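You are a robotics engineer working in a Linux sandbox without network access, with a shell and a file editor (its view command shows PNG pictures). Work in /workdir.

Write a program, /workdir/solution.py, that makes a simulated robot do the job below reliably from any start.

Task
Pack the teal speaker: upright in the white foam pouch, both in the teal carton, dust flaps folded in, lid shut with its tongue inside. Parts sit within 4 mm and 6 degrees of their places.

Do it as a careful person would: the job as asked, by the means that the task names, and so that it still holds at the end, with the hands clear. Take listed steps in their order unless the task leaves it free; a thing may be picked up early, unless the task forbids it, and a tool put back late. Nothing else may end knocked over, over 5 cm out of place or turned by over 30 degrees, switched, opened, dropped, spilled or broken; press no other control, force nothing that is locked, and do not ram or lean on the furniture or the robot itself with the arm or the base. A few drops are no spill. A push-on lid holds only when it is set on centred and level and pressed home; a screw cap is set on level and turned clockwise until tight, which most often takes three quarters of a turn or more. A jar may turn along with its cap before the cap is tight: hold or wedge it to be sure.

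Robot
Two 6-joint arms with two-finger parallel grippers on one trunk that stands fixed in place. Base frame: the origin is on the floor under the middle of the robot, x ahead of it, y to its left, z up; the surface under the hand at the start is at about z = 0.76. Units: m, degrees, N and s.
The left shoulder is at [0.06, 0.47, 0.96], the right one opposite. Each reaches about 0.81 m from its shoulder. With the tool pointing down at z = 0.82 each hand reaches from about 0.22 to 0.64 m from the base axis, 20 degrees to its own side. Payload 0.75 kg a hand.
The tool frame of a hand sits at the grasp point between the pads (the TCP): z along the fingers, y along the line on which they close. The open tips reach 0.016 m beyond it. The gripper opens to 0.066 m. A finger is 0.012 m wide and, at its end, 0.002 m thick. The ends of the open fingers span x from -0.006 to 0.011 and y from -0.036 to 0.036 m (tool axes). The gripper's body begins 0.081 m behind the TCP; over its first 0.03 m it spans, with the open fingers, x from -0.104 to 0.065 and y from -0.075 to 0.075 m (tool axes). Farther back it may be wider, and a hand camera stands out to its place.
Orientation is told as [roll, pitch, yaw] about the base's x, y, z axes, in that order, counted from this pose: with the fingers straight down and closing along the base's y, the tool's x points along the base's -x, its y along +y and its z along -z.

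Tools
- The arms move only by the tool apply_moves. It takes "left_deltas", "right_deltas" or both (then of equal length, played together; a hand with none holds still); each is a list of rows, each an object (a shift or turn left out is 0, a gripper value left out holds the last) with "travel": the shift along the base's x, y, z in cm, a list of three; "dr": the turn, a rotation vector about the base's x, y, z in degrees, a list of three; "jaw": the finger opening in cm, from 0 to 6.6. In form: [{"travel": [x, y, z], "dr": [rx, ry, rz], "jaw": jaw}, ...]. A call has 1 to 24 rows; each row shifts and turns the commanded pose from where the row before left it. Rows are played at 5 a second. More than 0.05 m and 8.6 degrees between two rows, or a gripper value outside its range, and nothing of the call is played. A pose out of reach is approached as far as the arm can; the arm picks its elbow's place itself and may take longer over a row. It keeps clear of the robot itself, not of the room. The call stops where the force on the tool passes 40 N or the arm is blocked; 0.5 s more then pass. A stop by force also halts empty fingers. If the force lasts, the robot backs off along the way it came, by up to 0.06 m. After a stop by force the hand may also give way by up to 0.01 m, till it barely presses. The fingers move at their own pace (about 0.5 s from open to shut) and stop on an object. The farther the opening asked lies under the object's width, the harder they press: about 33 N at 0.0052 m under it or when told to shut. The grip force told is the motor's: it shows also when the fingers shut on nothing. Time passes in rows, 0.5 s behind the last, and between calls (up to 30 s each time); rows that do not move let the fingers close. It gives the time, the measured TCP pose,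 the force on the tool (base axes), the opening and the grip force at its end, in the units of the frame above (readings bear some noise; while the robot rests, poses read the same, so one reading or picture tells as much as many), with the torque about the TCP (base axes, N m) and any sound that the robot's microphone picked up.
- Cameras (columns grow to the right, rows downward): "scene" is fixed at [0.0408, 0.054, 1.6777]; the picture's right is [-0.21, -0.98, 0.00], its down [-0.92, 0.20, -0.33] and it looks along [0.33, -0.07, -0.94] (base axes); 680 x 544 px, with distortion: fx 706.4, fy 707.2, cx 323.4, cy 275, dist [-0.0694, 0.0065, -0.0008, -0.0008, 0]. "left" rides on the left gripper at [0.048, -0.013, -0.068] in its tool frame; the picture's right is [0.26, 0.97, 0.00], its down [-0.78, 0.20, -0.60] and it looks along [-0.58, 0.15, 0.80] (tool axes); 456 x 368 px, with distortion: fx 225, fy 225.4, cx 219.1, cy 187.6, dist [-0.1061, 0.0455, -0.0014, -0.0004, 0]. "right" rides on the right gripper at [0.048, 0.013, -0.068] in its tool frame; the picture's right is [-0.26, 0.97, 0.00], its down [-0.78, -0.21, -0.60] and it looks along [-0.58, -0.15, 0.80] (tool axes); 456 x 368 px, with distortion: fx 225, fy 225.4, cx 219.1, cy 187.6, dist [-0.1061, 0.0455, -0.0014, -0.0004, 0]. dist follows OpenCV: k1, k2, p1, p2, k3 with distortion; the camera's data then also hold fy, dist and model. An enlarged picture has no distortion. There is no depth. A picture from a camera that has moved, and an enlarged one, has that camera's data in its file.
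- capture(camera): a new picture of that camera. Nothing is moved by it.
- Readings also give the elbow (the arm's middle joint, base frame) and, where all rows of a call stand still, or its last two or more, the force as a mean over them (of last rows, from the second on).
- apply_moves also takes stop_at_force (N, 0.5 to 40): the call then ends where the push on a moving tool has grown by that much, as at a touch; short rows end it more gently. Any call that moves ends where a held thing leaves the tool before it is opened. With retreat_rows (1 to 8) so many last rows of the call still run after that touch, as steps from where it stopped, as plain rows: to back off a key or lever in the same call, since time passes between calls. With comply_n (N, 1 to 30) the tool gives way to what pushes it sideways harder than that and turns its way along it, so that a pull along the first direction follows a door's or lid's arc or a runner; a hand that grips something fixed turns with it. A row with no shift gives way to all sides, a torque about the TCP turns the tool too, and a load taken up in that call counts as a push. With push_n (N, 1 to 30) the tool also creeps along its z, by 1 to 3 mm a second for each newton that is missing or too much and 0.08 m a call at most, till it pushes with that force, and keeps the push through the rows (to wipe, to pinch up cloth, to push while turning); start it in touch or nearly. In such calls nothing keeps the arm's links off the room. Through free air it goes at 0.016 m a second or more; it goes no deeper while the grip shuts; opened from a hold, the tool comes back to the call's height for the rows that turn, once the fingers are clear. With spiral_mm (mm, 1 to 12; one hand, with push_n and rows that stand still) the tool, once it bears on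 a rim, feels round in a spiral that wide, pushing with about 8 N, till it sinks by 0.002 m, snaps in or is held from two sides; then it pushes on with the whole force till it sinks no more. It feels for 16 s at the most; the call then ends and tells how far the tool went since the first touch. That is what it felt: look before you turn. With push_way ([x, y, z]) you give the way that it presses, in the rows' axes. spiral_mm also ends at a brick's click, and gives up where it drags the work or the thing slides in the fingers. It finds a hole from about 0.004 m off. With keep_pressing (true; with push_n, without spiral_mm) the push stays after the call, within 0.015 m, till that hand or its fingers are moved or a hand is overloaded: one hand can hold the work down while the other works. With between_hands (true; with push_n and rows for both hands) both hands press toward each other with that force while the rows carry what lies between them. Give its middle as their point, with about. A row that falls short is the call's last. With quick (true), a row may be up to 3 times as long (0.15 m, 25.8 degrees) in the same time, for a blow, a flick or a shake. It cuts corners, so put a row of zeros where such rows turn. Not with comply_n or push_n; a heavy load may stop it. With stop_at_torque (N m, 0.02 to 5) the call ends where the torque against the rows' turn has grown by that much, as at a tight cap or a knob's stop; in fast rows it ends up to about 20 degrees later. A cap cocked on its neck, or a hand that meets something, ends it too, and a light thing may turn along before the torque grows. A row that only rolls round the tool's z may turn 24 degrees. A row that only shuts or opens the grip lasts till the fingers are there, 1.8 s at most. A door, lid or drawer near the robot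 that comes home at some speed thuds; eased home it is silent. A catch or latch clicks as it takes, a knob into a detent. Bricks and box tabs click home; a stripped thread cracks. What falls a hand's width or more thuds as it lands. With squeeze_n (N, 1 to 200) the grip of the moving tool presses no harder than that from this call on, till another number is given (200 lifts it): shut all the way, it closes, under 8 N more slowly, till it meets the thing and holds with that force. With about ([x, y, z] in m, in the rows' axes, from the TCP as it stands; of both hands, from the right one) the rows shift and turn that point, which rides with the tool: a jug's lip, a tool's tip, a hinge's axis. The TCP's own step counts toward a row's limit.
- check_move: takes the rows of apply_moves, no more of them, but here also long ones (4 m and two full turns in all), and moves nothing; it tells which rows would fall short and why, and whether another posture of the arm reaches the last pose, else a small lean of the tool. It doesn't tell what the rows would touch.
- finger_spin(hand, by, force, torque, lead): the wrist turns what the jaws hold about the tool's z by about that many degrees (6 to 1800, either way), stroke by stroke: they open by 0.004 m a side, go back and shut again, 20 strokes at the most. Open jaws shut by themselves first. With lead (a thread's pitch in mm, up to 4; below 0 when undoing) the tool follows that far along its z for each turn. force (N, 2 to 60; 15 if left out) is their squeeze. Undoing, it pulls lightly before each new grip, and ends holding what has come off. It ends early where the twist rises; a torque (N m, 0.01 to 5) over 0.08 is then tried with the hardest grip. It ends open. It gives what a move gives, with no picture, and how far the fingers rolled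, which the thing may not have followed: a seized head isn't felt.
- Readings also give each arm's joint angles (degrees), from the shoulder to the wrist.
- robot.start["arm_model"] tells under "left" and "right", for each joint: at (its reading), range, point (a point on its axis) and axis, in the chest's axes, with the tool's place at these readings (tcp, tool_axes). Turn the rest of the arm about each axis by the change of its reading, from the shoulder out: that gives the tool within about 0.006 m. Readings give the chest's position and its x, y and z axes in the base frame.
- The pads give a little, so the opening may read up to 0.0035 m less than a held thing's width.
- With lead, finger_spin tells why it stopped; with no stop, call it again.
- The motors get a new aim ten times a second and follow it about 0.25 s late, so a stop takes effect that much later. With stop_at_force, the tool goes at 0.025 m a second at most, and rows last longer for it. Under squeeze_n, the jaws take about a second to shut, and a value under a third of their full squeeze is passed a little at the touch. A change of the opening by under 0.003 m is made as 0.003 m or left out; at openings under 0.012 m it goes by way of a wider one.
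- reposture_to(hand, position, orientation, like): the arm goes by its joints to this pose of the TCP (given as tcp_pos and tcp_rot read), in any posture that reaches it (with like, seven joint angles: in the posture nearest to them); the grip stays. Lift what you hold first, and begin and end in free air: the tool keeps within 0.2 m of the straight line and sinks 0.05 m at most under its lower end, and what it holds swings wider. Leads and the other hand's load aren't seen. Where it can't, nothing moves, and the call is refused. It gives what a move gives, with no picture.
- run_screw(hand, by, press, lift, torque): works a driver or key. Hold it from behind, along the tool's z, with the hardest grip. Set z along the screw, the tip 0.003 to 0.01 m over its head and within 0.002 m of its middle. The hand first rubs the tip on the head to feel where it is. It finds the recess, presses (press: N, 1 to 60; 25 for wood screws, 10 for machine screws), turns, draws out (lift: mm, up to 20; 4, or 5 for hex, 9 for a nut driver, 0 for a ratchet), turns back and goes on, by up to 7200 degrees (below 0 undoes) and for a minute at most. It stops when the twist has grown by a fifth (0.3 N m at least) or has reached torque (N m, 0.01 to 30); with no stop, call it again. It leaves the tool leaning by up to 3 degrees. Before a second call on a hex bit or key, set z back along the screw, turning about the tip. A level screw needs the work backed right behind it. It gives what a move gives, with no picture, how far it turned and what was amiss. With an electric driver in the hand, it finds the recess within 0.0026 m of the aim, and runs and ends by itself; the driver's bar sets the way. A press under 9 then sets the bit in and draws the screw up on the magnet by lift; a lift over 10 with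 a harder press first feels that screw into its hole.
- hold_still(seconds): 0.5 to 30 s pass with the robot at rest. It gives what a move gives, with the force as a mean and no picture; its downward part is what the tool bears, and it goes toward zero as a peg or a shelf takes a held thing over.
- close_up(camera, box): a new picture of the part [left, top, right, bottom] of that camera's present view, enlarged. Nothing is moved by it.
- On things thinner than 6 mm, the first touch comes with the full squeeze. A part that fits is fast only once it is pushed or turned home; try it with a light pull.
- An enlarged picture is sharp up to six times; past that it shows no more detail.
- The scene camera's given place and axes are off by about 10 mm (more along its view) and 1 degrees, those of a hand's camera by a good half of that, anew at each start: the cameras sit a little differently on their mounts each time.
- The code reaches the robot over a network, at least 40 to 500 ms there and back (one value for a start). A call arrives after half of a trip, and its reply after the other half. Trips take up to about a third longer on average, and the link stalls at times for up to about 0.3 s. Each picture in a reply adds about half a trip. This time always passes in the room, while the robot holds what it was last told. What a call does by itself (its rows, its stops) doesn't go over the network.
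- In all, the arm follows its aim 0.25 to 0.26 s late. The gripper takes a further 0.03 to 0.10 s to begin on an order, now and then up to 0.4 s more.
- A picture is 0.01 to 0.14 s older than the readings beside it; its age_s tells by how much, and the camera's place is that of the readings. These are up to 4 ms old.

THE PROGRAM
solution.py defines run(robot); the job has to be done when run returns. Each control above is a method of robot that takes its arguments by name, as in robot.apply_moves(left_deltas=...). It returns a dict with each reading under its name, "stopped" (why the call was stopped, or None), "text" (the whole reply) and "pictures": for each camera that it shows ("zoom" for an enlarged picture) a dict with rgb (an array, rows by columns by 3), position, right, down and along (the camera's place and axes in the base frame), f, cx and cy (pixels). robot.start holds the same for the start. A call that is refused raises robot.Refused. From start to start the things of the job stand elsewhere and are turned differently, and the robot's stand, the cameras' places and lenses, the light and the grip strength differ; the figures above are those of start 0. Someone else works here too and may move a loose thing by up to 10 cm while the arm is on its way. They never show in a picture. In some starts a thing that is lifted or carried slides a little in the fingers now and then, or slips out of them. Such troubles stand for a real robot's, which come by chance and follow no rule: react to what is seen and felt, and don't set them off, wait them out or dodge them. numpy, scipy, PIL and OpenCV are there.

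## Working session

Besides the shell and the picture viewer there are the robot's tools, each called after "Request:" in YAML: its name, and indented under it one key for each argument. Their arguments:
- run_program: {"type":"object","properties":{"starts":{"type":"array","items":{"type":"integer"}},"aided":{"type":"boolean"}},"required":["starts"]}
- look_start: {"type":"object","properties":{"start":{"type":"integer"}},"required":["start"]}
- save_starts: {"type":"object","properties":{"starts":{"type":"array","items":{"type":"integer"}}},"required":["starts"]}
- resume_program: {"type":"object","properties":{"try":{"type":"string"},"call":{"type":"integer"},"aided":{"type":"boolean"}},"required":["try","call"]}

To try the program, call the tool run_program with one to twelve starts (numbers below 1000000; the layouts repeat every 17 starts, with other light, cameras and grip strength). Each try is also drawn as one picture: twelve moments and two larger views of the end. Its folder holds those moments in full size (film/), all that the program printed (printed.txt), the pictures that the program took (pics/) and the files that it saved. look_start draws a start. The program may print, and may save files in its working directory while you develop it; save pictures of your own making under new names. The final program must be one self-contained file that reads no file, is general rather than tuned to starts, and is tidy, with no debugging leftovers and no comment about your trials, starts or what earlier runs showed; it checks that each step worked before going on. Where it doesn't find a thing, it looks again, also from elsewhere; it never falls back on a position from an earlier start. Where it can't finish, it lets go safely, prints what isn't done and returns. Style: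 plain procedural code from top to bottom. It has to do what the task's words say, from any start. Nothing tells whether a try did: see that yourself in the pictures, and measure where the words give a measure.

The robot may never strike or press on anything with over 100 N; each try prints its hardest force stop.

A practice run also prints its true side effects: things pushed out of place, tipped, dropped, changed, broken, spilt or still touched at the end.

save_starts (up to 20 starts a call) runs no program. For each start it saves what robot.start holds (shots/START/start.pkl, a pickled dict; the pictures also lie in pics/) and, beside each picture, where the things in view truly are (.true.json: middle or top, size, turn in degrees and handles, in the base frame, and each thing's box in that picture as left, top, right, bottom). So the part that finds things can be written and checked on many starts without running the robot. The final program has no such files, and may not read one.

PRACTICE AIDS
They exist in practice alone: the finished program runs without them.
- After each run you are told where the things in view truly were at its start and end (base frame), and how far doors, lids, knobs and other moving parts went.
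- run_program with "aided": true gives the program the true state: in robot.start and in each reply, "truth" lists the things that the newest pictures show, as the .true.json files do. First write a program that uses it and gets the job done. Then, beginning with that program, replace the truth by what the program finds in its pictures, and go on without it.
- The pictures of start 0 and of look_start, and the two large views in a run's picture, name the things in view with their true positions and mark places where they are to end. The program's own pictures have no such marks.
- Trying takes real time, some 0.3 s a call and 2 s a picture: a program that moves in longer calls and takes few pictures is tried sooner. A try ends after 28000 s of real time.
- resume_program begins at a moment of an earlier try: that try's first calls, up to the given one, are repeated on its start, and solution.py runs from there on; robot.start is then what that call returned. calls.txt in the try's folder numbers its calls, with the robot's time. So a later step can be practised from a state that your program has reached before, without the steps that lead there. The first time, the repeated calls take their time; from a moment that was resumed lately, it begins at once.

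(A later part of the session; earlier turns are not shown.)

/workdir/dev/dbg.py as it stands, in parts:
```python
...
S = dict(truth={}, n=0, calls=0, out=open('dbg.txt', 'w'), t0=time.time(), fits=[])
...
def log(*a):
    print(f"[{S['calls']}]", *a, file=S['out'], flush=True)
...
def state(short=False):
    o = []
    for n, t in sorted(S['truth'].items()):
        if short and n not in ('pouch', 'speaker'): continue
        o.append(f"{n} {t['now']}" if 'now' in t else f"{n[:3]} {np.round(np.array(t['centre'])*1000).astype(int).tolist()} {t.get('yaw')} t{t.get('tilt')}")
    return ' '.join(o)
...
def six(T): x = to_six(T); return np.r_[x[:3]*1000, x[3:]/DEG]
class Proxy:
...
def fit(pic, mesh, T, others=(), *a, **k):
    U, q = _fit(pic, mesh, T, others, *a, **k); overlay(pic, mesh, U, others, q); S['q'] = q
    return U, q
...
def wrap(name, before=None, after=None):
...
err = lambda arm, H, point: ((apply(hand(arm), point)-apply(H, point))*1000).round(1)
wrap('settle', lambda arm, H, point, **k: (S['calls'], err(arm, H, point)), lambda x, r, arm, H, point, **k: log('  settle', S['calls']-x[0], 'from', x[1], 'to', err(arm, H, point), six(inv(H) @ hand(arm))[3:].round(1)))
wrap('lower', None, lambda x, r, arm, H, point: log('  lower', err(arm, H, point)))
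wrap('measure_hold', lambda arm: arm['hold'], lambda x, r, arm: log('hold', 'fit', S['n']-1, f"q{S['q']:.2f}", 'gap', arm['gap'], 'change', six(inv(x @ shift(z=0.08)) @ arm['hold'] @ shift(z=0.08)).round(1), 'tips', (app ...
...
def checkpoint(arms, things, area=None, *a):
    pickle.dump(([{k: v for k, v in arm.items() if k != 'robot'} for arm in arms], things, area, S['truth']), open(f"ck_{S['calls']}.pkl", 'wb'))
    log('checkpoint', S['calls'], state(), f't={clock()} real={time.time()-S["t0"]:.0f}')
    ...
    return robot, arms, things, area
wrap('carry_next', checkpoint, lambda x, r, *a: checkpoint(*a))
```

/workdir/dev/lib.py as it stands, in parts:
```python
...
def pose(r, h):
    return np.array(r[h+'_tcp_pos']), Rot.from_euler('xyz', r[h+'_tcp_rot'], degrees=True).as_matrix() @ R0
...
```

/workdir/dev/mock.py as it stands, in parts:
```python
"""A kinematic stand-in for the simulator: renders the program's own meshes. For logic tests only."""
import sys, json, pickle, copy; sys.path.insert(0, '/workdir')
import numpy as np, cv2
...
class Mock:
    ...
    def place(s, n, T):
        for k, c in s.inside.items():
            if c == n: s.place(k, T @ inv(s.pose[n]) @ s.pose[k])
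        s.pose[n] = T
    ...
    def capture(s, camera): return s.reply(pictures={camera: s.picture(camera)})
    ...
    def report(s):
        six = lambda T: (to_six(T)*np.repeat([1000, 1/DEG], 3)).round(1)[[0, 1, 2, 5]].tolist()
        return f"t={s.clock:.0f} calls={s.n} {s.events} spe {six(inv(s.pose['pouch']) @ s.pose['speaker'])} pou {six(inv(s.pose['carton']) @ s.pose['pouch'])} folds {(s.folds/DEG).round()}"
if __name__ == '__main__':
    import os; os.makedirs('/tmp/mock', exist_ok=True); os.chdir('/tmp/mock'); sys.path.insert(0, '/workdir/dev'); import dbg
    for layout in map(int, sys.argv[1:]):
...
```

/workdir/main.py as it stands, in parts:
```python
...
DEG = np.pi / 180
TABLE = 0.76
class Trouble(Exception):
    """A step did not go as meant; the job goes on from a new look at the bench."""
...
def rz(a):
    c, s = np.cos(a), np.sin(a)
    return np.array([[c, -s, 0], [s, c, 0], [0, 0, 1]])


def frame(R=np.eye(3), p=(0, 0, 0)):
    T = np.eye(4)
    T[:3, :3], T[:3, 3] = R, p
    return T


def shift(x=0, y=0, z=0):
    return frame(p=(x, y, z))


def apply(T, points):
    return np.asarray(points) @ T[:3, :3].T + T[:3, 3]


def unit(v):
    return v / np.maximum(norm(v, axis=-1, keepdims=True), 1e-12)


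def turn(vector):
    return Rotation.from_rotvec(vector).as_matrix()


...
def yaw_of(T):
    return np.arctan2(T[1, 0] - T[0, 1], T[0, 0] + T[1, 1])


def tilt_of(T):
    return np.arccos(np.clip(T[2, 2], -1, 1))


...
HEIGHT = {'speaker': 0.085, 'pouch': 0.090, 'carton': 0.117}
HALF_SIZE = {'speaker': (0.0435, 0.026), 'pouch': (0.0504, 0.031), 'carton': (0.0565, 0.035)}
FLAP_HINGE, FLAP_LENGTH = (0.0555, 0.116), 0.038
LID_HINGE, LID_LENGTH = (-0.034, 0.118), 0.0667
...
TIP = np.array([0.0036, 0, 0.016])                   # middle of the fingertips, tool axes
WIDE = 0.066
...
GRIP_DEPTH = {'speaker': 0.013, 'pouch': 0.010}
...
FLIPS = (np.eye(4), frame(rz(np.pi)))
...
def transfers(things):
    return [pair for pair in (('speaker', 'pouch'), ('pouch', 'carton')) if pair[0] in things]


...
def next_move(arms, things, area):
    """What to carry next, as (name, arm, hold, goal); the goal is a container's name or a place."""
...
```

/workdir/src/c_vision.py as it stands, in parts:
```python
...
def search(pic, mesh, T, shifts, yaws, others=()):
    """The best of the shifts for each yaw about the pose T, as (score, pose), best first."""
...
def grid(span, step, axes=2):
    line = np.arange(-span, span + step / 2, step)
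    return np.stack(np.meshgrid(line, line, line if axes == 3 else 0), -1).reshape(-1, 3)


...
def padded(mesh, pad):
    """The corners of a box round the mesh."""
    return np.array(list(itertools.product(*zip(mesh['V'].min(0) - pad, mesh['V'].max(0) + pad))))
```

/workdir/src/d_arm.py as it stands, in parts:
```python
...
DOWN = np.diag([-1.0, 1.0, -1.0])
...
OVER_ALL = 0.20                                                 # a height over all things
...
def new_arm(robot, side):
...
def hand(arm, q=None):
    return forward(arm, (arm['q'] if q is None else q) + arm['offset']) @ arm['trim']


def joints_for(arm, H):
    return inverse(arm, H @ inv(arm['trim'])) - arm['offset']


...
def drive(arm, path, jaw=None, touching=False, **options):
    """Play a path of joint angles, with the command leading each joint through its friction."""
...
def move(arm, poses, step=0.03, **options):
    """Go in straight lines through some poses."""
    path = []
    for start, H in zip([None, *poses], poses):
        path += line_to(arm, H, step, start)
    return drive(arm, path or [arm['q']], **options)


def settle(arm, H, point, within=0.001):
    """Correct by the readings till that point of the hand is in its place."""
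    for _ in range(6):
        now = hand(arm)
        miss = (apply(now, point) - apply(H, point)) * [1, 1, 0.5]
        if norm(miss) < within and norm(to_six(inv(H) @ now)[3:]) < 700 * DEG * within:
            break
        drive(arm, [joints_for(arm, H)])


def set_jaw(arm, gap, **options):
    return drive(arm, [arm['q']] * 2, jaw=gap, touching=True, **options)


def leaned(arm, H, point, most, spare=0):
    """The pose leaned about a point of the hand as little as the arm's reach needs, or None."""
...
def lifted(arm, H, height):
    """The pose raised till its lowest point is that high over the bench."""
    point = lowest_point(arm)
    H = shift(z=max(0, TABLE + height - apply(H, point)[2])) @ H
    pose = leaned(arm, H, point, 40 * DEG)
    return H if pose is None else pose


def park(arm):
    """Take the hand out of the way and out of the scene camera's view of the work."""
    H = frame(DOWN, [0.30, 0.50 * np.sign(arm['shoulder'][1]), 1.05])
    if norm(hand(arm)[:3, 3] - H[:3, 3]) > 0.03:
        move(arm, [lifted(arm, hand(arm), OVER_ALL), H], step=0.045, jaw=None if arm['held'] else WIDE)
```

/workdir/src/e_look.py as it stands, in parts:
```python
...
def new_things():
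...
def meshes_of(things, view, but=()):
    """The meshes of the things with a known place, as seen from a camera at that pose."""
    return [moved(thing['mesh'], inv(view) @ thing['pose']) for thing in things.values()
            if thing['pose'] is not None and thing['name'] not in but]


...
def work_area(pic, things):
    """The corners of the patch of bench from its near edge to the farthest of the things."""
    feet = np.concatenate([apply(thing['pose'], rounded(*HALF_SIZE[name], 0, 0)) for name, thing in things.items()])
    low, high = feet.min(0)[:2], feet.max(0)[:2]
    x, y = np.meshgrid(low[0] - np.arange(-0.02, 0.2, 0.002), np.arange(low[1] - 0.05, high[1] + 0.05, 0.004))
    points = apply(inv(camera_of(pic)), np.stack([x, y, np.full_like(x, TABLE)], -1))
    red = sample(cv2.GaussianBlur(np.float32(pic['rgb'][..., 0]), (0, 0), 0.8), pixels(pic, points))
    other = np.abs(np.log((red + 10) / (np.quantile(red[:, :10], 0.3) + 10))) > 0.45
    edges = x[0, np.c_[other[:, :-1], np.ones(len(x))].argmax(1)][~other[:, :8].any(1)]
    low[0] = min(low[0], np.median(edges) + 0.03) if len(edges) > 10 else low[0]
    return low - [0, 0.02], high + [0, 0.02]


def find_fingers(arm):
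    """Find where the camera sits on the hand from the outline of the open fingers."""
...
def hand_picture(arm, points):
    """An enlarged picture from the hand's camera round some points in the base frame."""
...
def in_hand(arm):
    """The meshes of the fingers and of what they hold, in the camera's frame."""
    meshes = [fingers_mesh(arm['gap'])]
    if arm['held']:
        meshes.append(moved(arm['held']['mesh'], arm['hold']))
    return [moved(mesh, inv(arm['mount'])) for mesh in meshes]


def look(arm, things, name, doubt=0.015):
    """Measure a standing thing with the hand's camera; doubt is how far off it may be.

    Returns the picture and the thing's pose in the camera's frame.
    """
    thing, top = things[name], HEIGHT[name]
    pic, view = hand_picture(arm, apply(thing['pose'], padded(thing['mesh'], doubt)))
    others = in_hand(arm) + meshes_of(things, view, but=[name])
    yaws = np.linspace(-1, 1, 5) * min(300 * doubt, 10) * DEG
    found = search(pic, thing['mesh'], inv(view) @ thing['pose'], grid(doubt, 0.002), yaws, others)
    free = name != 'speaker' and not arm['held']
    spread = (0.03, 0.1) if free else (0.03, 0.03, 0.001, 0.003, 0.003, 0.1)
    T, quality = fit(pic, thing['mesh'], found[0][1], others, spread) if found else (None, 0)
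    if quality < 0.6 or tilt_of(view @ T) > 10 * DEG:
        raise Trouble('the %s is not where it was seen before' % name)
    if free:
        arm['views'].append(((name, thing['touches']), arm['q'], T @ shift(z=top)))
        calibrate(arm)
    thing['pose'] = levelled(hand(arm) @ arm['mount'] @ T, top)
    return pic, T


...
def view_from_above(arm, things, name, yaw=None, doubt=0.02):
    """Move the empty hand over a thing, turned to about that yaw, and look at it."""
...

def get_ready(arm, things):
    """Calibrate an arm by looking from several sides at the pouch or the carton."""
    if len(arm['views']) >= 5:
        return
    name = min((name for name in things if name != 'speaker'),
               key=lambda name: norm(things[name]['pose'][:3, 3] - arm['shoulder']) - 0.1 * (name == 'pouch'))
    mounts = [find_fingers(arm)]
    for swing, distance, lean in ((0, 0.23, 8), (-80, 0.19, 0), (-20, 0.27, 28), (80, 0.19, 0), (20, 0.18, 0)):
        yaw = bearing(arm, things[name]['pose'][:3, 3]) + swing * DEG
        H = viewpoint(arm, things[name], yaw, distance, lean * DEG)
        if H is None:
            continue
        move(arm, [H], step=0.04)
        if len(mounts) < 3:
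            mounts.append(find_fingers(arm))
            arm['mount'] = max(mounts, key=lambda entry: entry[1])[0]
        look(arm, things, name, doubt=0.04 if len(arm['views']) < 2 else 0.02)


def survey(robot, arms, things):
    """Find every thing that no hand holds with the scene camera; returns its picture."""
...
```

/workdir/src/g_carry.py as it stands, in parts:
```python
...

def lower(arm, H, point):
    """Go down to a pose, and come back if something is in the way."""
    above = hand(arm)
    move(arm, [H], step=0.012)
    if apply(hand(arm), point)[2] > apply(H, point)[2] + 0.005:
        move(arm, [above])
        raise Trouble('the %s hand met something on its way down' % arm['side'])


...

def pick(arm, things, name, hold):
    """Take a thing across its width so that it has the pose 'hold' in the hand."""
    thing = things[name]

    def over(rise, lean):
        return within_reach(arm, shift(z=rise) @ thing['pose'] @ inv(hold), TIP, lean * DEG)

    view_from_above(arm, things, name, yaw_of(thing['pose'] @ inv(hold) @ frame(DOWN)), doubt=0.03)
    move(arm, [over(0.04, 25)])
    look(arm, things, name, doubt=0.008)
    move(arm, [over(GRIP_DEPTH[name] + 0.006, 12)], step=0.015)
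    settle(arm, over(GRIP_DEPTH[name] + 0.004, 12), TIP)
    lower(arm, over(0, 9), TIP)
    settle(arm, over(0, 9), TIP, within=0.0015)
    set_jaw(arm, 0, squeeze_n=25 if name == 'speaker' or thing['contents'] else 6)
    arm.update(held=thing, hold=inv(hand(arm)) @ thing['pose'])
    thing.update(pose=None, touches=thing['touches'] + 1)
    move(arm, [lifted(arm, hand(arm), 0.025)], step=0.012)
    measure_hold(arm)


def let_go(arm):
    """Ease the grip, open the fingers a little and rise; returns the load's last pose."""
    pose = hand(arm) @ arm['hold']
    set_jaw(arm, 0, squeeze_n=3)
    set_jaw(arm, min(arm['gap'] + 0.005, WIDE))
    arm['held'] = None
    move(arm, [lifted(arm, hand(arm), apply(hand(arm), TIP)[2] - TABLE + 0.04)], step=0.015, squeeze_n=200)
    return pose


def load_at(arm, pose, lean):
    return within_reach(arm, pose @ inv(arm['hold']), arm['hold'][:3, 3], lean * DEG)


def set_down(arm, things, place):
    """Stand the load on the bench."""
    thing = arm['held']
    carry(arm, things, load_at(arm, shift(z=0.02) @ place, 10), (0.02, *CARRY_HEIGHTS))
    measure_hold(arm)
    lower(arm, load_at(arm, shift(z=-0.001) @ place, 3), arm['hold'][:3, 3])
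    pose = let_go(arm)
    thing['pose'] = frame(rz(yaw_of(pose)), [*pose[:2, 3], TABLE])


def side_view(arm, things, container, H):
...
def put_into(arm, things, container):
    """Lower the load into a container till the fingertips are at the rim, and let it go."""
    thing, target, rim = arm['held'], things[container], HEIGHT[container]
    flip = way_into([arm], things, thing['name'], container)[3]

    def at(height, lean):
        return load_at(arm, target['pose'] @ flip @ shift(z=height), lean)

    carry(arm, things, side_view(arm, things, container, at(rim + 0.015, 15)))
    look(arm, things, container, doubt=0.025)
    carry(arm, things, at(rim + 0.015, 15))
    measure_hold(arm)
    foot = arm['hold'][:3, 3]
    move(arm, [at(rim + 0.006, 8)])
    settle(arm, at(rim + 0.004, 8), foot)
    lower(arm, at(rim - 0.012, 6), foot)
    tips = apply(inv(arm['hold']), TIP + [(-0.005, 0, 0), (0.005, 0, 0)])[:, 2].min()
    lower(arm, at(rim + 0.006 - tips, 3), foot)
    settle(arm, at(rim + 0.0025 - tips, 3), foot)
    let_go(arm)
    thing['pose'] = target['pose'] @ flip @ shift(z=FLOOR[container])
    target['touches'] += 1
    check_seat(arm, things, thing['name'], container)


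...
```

View /tmp/m.png

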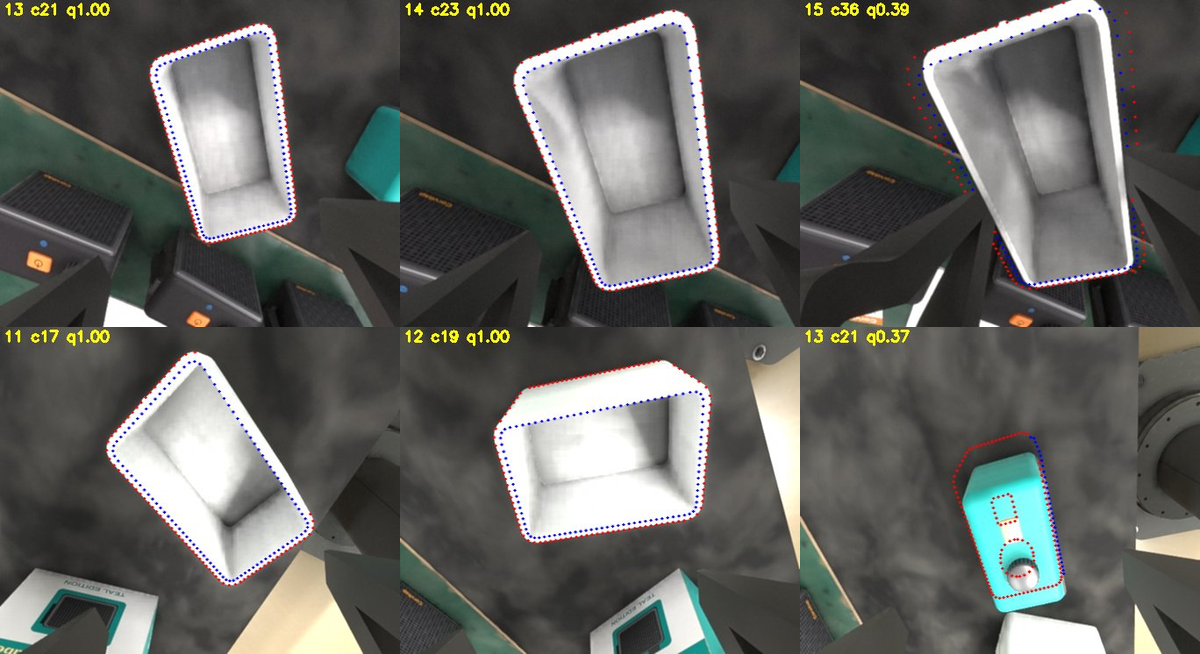

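```bash
cd /workdir
python3 - <<'EOF'
p='src/d_arm.py'; s=open(p).read()
a=s.index('def settle('); b=s.index('def set_jaw')
s=s[:a]+'''def settle(arm, H, point, within=0.0008, below=0.005):
    """Correct by the readings till that point of the hand is in its place.

    Small misses are left to the wrist, whose joints have the least friction.
    """
    for _ in range(6):
        now = hand(arm)
        miss, twist = apply(H, point) - apply(now, point), yaw_of(H @ inv(now))
        wrist = apply(now, [0, 0, -arm['links'][2]])
        lever = apply(now, point) - wrist
        swing = turn(np.cross(lever, miss * [1, 1, 0]) / (lever @ lever) - twist * unit(lever))
        goal = frame(swing, wrist) @ frame(p=-wrist) @ now
        if not -0.002 < miss[2] < below or tilt_of(H @ inv(goal)) > 1.2 * DEG:
            goal = shift(z=-np.clip(miss[2], 0, below) * (miss[2] < below)) @ H
        elif norm(miss[:2]) < within and abs(twist) < 0.5 * DEG:
            break
        drive(arm, [joints_for(arm, goal)])


'''+s[b:]
open(p,'w').write(s)

p='src/e_look.py'; s=open(p).read()
a=s.index("    thing, top = things[name], HEIGHT[name]\n    pic, view = hand_picture"); b=s.index("    if free:\n")
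s=s[:a]+'''    thing, top, free = things[name], HEIGHT[name], name != 'speaker' and not arm['held']
    spread = (0.03, 0.1) if free else (0.03, 0.03, 0.001, 0.003, 0.003, 0.1)
    for doubt in (doubt, 0.07):
        pic, view = hand_picture(arm, apply(thing['pose'], padded(thing['mesh'], doubt)))
        others = in_hand(arm) + meshes_of(things, view, but=[name])
        yaws = np.linspace(-1, 1, 5) * min(300 * doubt, 10) * DEG
        found = search(pic, thing['mesh'], inv(view) @ thing['pose'], grid(doubt, 0.002), yaws, others)
        T, quality = fit(pic, thing['mesh'], found[0][1], others, spread) if found else (None, 0)
        if quality > 0.65 and tilt_of(view @ T) < 10 * DEG:
            break
    else:
        raise Trouble('the %s is not where it was seen before' % name)
'''+s[b:]
a=s.index("def get_ready("); b=s.index("    mounts = [find_fingers(arm)]")
s=s[:a]+'''def is_ready(arm):
    return len(arm['views']) >= 5


def get_ready(arm, things, name):
    """Calibrate an arm by looking at a thing from several sides."""
'''+s[b:]
s=s.replace("doubt=0.04 if len(arm['views']) < 2 else 0.02)","doubt=0.06 if not arm['views'] else 0.025)")
open(p,'w').write(s)

p='src/g_carry.py'; s=open(p).read()
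a=s.index('def lower('); b=s.index('def pick(')
s=s[:a]+'''def lower(arm, above, H, point):
    """Go down from one pose to another, and come back if something is in the way."""
    now = hand(arm)
    astray = frame((now @ inv(above))[:3, :3], apply(H, point)) @ frame(p=-apply(H, point))
    move(arm, [astray @ H], step=0.012)
    if apply(hand(arm), point)[2] > apply(H, point)[2] + 0.005:
        move(arm, [now])
        raise Trouble('the %s hand met something on its way down' % arm['side'])


def measure_hold(arm):
    """See how the load sits in the fingers; the empty pouch gives too much to be measured."""
    thing = arm['held']
    if arm['gap'] < 0.02:
        arm['held'] = None
        raise Trouble('the %s is not in the fingers' % thing['name'])
    if thing['name'] == 'pouch' and not thing['contents']:
        return
    pic, _ = hand_picture(arm, apply(hand(arm) @ arm['hold'], padded(thing['mesh'], 0.008)))
    T, quality = fit(pic, thing['mesh'], inv(arm['mount']) @ arm['hold'], in_hand(arm)[:1], (0.01, 0.05), 0.005)
    if quality < 0.3:
        raise Trouble('the %s has moved in the fingers' % thing['name'])
    arm['hold'] = arm['mount'] @ T


'''+s[b:]
s=s.replace('''    move(arm, [over(GRIP_DEPTH[name] + 0.006, 12)], step=0.015)
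    settle(arm, over(GRIP_DEPTH[name] + 0.004, 12), TIP)
    lower(arm, over(0, 9), TIP)
    settle(arm, over(0, 9), TIP, within=0.0015)
    set_jaw(arm, 0, squeeze_n=25 if name == 'speaker' or thing['contents'] else 6)
''','''    above = over(GRIP_DEPTH[name] + 0.007, 12)
    move(arm, [above], step=0.015)
    settle(arm, above, TIP)
    lower(arm, above, over(0.001, 9), TIP)
    settle(arm, over(0, 9), TIP, within=0.0015)
    set_jaw(arm, 0, squeeze_n=25 if name == 'speaker' or thing['contents'] else 3)
''')
s=s.replace("    lower(arm, load_at(arm, shift(z=-0.001) @ place, 3), arm['hold'][:3, 3])","    lower(arm, load_at(arm, shift(z=0.02) @ place, 10), load_at(arm, shift(z=-0.001) @ place, 3), arm['hold'][:3, 3])")
s=s.replace('''    move(arm, [at(rim + 0.006, 8)])
    settle(arm, at(rim + 0.004, 8), foot)
    lower(arm, at(rim - 0.012, 6), foot)
''','''    move(arm, [at(rim + 0.007, 8)])
    settle(arm, at(rim + 0.007, 8), foot)
    lower(arm, at(rim + 0.007, 8), at(rim - 0.012, 6), foot)
''').replace('''    lower(arm, at(rim + 0.006 - tips, 3), foot)
    settle(arm, at(rim + 0.0025 - tips, 3), foot)
''','''    lower(arm, at(rim - 0.012, 6), at(rim + 0.007 - tips, 3), foot)
    settle(arm, at(rim + 0.002 - tips, 3), foot)
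''')
s=s.replace("    thing['pose'] = frame(rz(yaw_of(pose)), [*pose[:2, 3], TABLE])\n","    thing['pose'] = frame(rz(yaw_of(pose)), [*pose[:2, 3], TABLE])\n    view_from_above(arm, things, thing['name'])\n")
s=s.replace("    set_jaw(arm, min(arm['gap'] + 0.005, WIDE))","    set_jaw(arm, min(2 * HALF_SIZE[arm['held']['name']][1] + 0.004, WIDE))")
open(p,'w').write(s)
EOF
cat > src/h_fold.py <<'EOF'
# ---------------------------------------------------------------- folding
# A hinge's frame has x along the crease and y towards the carton's middle.

HINGES = [frame(rz(end * np.pi / 2), [end * FLAP_HINGE[0], -0.004, FLAP_HINGE[1]]) for end in (1, -1)]
HINGES += [shift(0, *LID_HINGE)]
LENGTHS = (FLAP_LENGTH, FLAP_LENGTH, LID_LENGTH)
LAP = 0.012    # how far a fingertip reaches past the free edge that it pushes


def stroke(length, start, end):
    """The way of a fingertip that gets behind a flap, lifts it and presses it down."""
    def arc(radius, angle):
        return np.array([0, radius * np.cos(angle), radius * np.sin(angle)])

    upright, step = min(start, np.pi / 2), 0.005 / length
    way = [arc(length, a) - [0, 0, LAP + 0.01 * (a - upright)] for a in np.arange(start, upright, -step)]
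    way += [arc(length - LAP, a) for a in np.linspace(upright, end, int((upright - end) / step) + 2)]
    return [way[0] + [0, -0.008, 0], *way]


def stroke_poses(arm, things, part, way):
    """The open hand's poses that take one fingertip along a way, and how awkward they are."""
    hinge, best = things['carton']['pose'] @ HINGES[part], (np.inf, None)
    for flip, side in zip(FLIPS, (-1, 1)):
        tip = TIP + [0, side * WIDE / 2, 0]
        poses = [leaned(arm, hinge @ frame(flip[:3, :3] @ DOWN, p) @ frame(p=-tip), tip, 25 * DEG) for p in way]
        if all(H is not None for H in poses):
            spins = np.array([joints_for(arm, H)[5] for H in poses])
            cost = max(tilt_of(H @ frame(DOWN)) for H in poses) / (5 * DEG) + (np.abs(spins).max() / (120 * DEG)) ** 2
            best = min(best, (cost, poses), key=lambda entry: entry[0])
    return best


def fold(arm, things, part, end):
    """Fold a dust flap or the lid in to that angle with the inside of one open finger."""
    carton = things['carton']
    way = stroke(LENGTHS[part], carton['folds'][part], end)
    poses = stroke_poses(arm, things, part, way)[1]
    if poses is None:
        raise Trouble('the %s arm does not reach round the carton' % arm['side'])
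    move(arm, [lifted(arm, hand(arm), OVER_ALL), lifted(arm, poses[0], OVER_ALL), poses[0]], jaw=WIDE)
    settle(arm, poses[0], TIP, within=0.003)
    carton['touches'] += 1
    return poses
EOF
cat > src/z_run.py <<'EOF'


# ---------------------------------------------------------------- the job

def distance(arm, thing):
    return norm((thing['pose'][:3, 3] - arm['shoulder'])[:2])


def give_way(arms, arm):
    for other in arms:
        if other is not arm:
            park(other)


def take_stock(robot, arms, things, error):
    """Find the things; returns the work area and the scene camera's error, seen by a hand."""
    area = np.array(work_area(survey(robot, arms, things), things))
    sighted = {name: thing['pose'] for name, thing in things.items() if thing['pose'] is not None}
    for name in sighted:
        things[name]['pose'] = shift(*error) @ sighted[name]
    if not any(arm['held'] for arm in arms):
        name = 'pouch' if 'pouch' in things else 'carton'
        arm = min(arms, key=lambda arm: distance(arm, things[name]))
        if is_ready(arm):
            view_from_above(arm, things, name, doubt=0.03)
        else:
            get_ready(arm, things, name)
        error = (things[name]['pose'] - sighted.pop(name))[:2, 3]
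        for name in sighted:
            things[name]['pose'] = shift(*error) @ sighted[name]
    return area + error, error


def make_ready(arms, arm, things):
    give_way(arms, arm)
    if not is_ready(arm):
        names = [name for name in things if name != 'speaker']
        get_ready(arm, things, min(names, key=lambda name: distance(arm, things[name]) - 0.15 * (name == 'pouch')))


def carry_next(arms, things, area):
    name, arm, hold, goal = next_move(arms, things, area)
    make_ready(arms, arm, things)
    if not arm['held']:
        pick(arm, things, name, hold)
    if isinstance(goal, str):
        put_into(arm, things, goal)
    else:
        set_down(arm, things, goal)


def run(robot):
    arms, things = [new_arm(robot, side) for side in ('left', 'right')], new_things()
    area, error = None, np.zeros(2)
    for _ in range(3):
        try:
            area, error = take_stock(robot, arms, things, error)
            while transfers(things):
                carry_next(arms, things, area)
            break
        except Trouble as trouble:
            print(trouble)
    return arms, things
EOF
python3 - <<'EOF'
p='/workdir/src/e_look.py'; s=open(p).read()
s=s.replace("for name, thing in things.items()])\n    low, high","\n                           for name, thing in things.items() if thing['pose'] is not None])\n    low, high").replace("0, 0)) \n","0, 0))\n")
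open(p,'w').write(s)
p='/workdir/dev/dbg.py'; s=open(p).read()
s=s.replace("wrap('lower', None, lambda x, r, arm, H, point:","wrap('lower', None, lambda x, r, arm, above, H, point:")
s=s.replace("wrap('settle', lambda arm, H, point, **k: (S['calls'], err(arm, H, point)), lambda x, r, arm, H, point, **k: log('  settle', S['calls']-x[0], 'from', x[1], 'to', err(arm, H, point), six(inv(H) @ hand(arm))[3:].round(1)))",
"""def before_settle(arm, H, point, **k): S['settle'] = (H, point, [err(arm, H, point)])
def after_settle(x, r, arm, H, point, **k): log('  settle', *S.pop('settle')[2], 'turn', six(inv(H) @ hand(arm))[3:].round(1))
wrap('settle', before_settle, after_settle)
wrap('drive', None, lambda x, r, arm, *a, **k: 'settle' in S and S['settle'][2].append(err(arm, *S['settle'][:2])))
wrap('set_jaw', None, lambda x, r, arm, gap, **k: log('  jaw', gap, k, arm['gap'], r.get(arm['side']+'_finger_force')))""")
s=s.replace("wrap('carry_next', checkpoint, lambda x, r, *a: checkpoint(*a))","wrap('carry_next', None, lambda x, r, *a: checkpoint(*a))")
open(p,'w').write(s)
EOF
cat > solution.py <<'EOF'
import sys; sys.path.insert(0, '/workdir/dev')
from dbg import *
def run(robot):
    robot = Proxy(robot)
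    arms, things = m.run(robot)
    if transfers(things): return
    arm = min(arms, key=lambda arm: distance(arm, things['carton']))
    for part, end in ((0, -20), (1, -20), (2, 0)):
        poses = fold(arm, things, part, end*DEG)
        n = len(poses)
        for chunk in (poses[:n//3], poses[n//3:2*n//3], poses[2*n//3:]):
            drive(arm, [joints_for(arm, H) for H in chunk], touching=True)
            robot.capture(camera=arm['side']); log('fold', part, err(arm, chunk[-1], TIP), state())
        move(arm, [lifted(arm, hand(arm), OVER_ALL)]); robot.capture(camera=arm['side']); log('up', state())
        checkpoint(arms, things)
EOF
sh dev/build.sh; cat > dev/mock_sol.py <<'EOF'
import sys, os; sys.path[:0] = ['/workdir', '/workdir/dev']; os.makedirs('/tmp/mock', exist_ok=True); os.chdir('/tmp/mock')
from mock import *
import solution
for layout in map(int, sys.argv[1:]):
    r = Mock(layout); solution.run(r); print(layout, r.report())
EOF
python3 dev/mock_sol.py 8 2 2>&1 | tail -12; grep settle /tmp/mock/dbg.txt | head -8
```

```text
speaker 1.0 [  0.05  -0.54   2.99  -0.08   0.1  179.76]
pouch 0.9932885906040269 [  0.87  -0.77   1.32  -0.01   0.08 179.9 ]
8 t=164 calls=119 ['pouch falls -2 into None', 'speaker falls 17 into pouch', 'pouch falls 37 into carton'] spe [0.0, 0.4, 3.1, -0.2] pou [0.9, -0.7, 1.5, -0.1] folds [  0.   0.   0. 100.]
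speaker 1.0 [   0.36    0.76    3.09    0.03   -0.14 -179.99]
pouch 0.9932885906040269 [ 0.34  0.69  1.24 -0.01 -0.02  0.05]
2 t=183 calls=127 ['speaker falls -1 into None', 'speaker falls 17 into pouch', 'pouch falls 37 into carton'] spe [0.3, 0.9, 3.1, 180.0] pou [0.3, 0.7, 1.5, 0.1] folds [  0.   0.   1. 100.]
[24]   settle [ 0.1 -0.3 -0.1] turn [ 0.   0.1 -0. ]
[25]   settle [0.2 0.1 1.6] turn [ 0. -0. -0.]
[39]   settle [-0.8 -0.2 -0.2] turn [-0.1  0.1  0. ]
[40]   settle [0.2 0.1 0.9] turn [-0.1  0.1  0.1]
[48]   settle [-0.2  0.4  0.9] turn [ 0.  -0.1 -0.1]
[51]   settle [-0.   0.2  4.9] [-0.  -0.3 -0.5] turn [ 0.   0.1 -0.1]
[75]   settle [-0.7  0.1 -0.3] turn [-0.  -0.   0.1]
[76]   settle [ 0.2 -0.   1. ] turn [-0.1 -0.   0.2]
```

```bash
cd /workdir; wc -l src/*.py dev/*.py; cat solution.py
```

```text
   87 src/a_base.py
  105 src/b_shapes.py
  181 src/c_vision.py
  185 src/d_arm.py
  208 src/e_look.py
  132 src/f_plan.py
  143 src/g_carry.py
   44 src/h_fold.py
   63 src/z_run.py
   51 dev/ba.py
   79 dev/dbg.py
   27 dev/fing.py
    7 dev/fing2.py
   29 dev/kin.py
   90 dev/lib.py
  105 dev/mock.py
    5 dev/mock_sol.py
   12 dev/mont.py
   27 dev/plan_test.py
   17 dev/t1.py
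   13 dev/topview.py
  189 dev/vis.py
 1799 total
import sys; sys.path.insert(0, '/workdir/dev')
from dbg import *
def run(robot):
    robot = Proxy(robot)
    arms, things = m.run(robot)
    if transfers(things): return
    arm = min(arms, key=lambda arm: distance(arm, things['carton']))
    for part, end in ((0, -20), (1, -20), (2, 0)):
        poses = fold(arm, things, part, end*DEG)
        n = len(poses)
        for chunk in (poses[:n//3], poses[n//3:2*n//3], poses[2*n//3:]):
            drive(arm, [joints_for(arm, H) for H in chunk], touching=True)
            robot.capture(camera=arm['side']); log('fold', part, err(arm, chunk[-1], TIP), state())
        move(arm, [lifted(arm, hand(arm), OVER_ALL)]); robot.capture(camera=arm['side']); log('up', state())
        checkpoint(arms, things)
```

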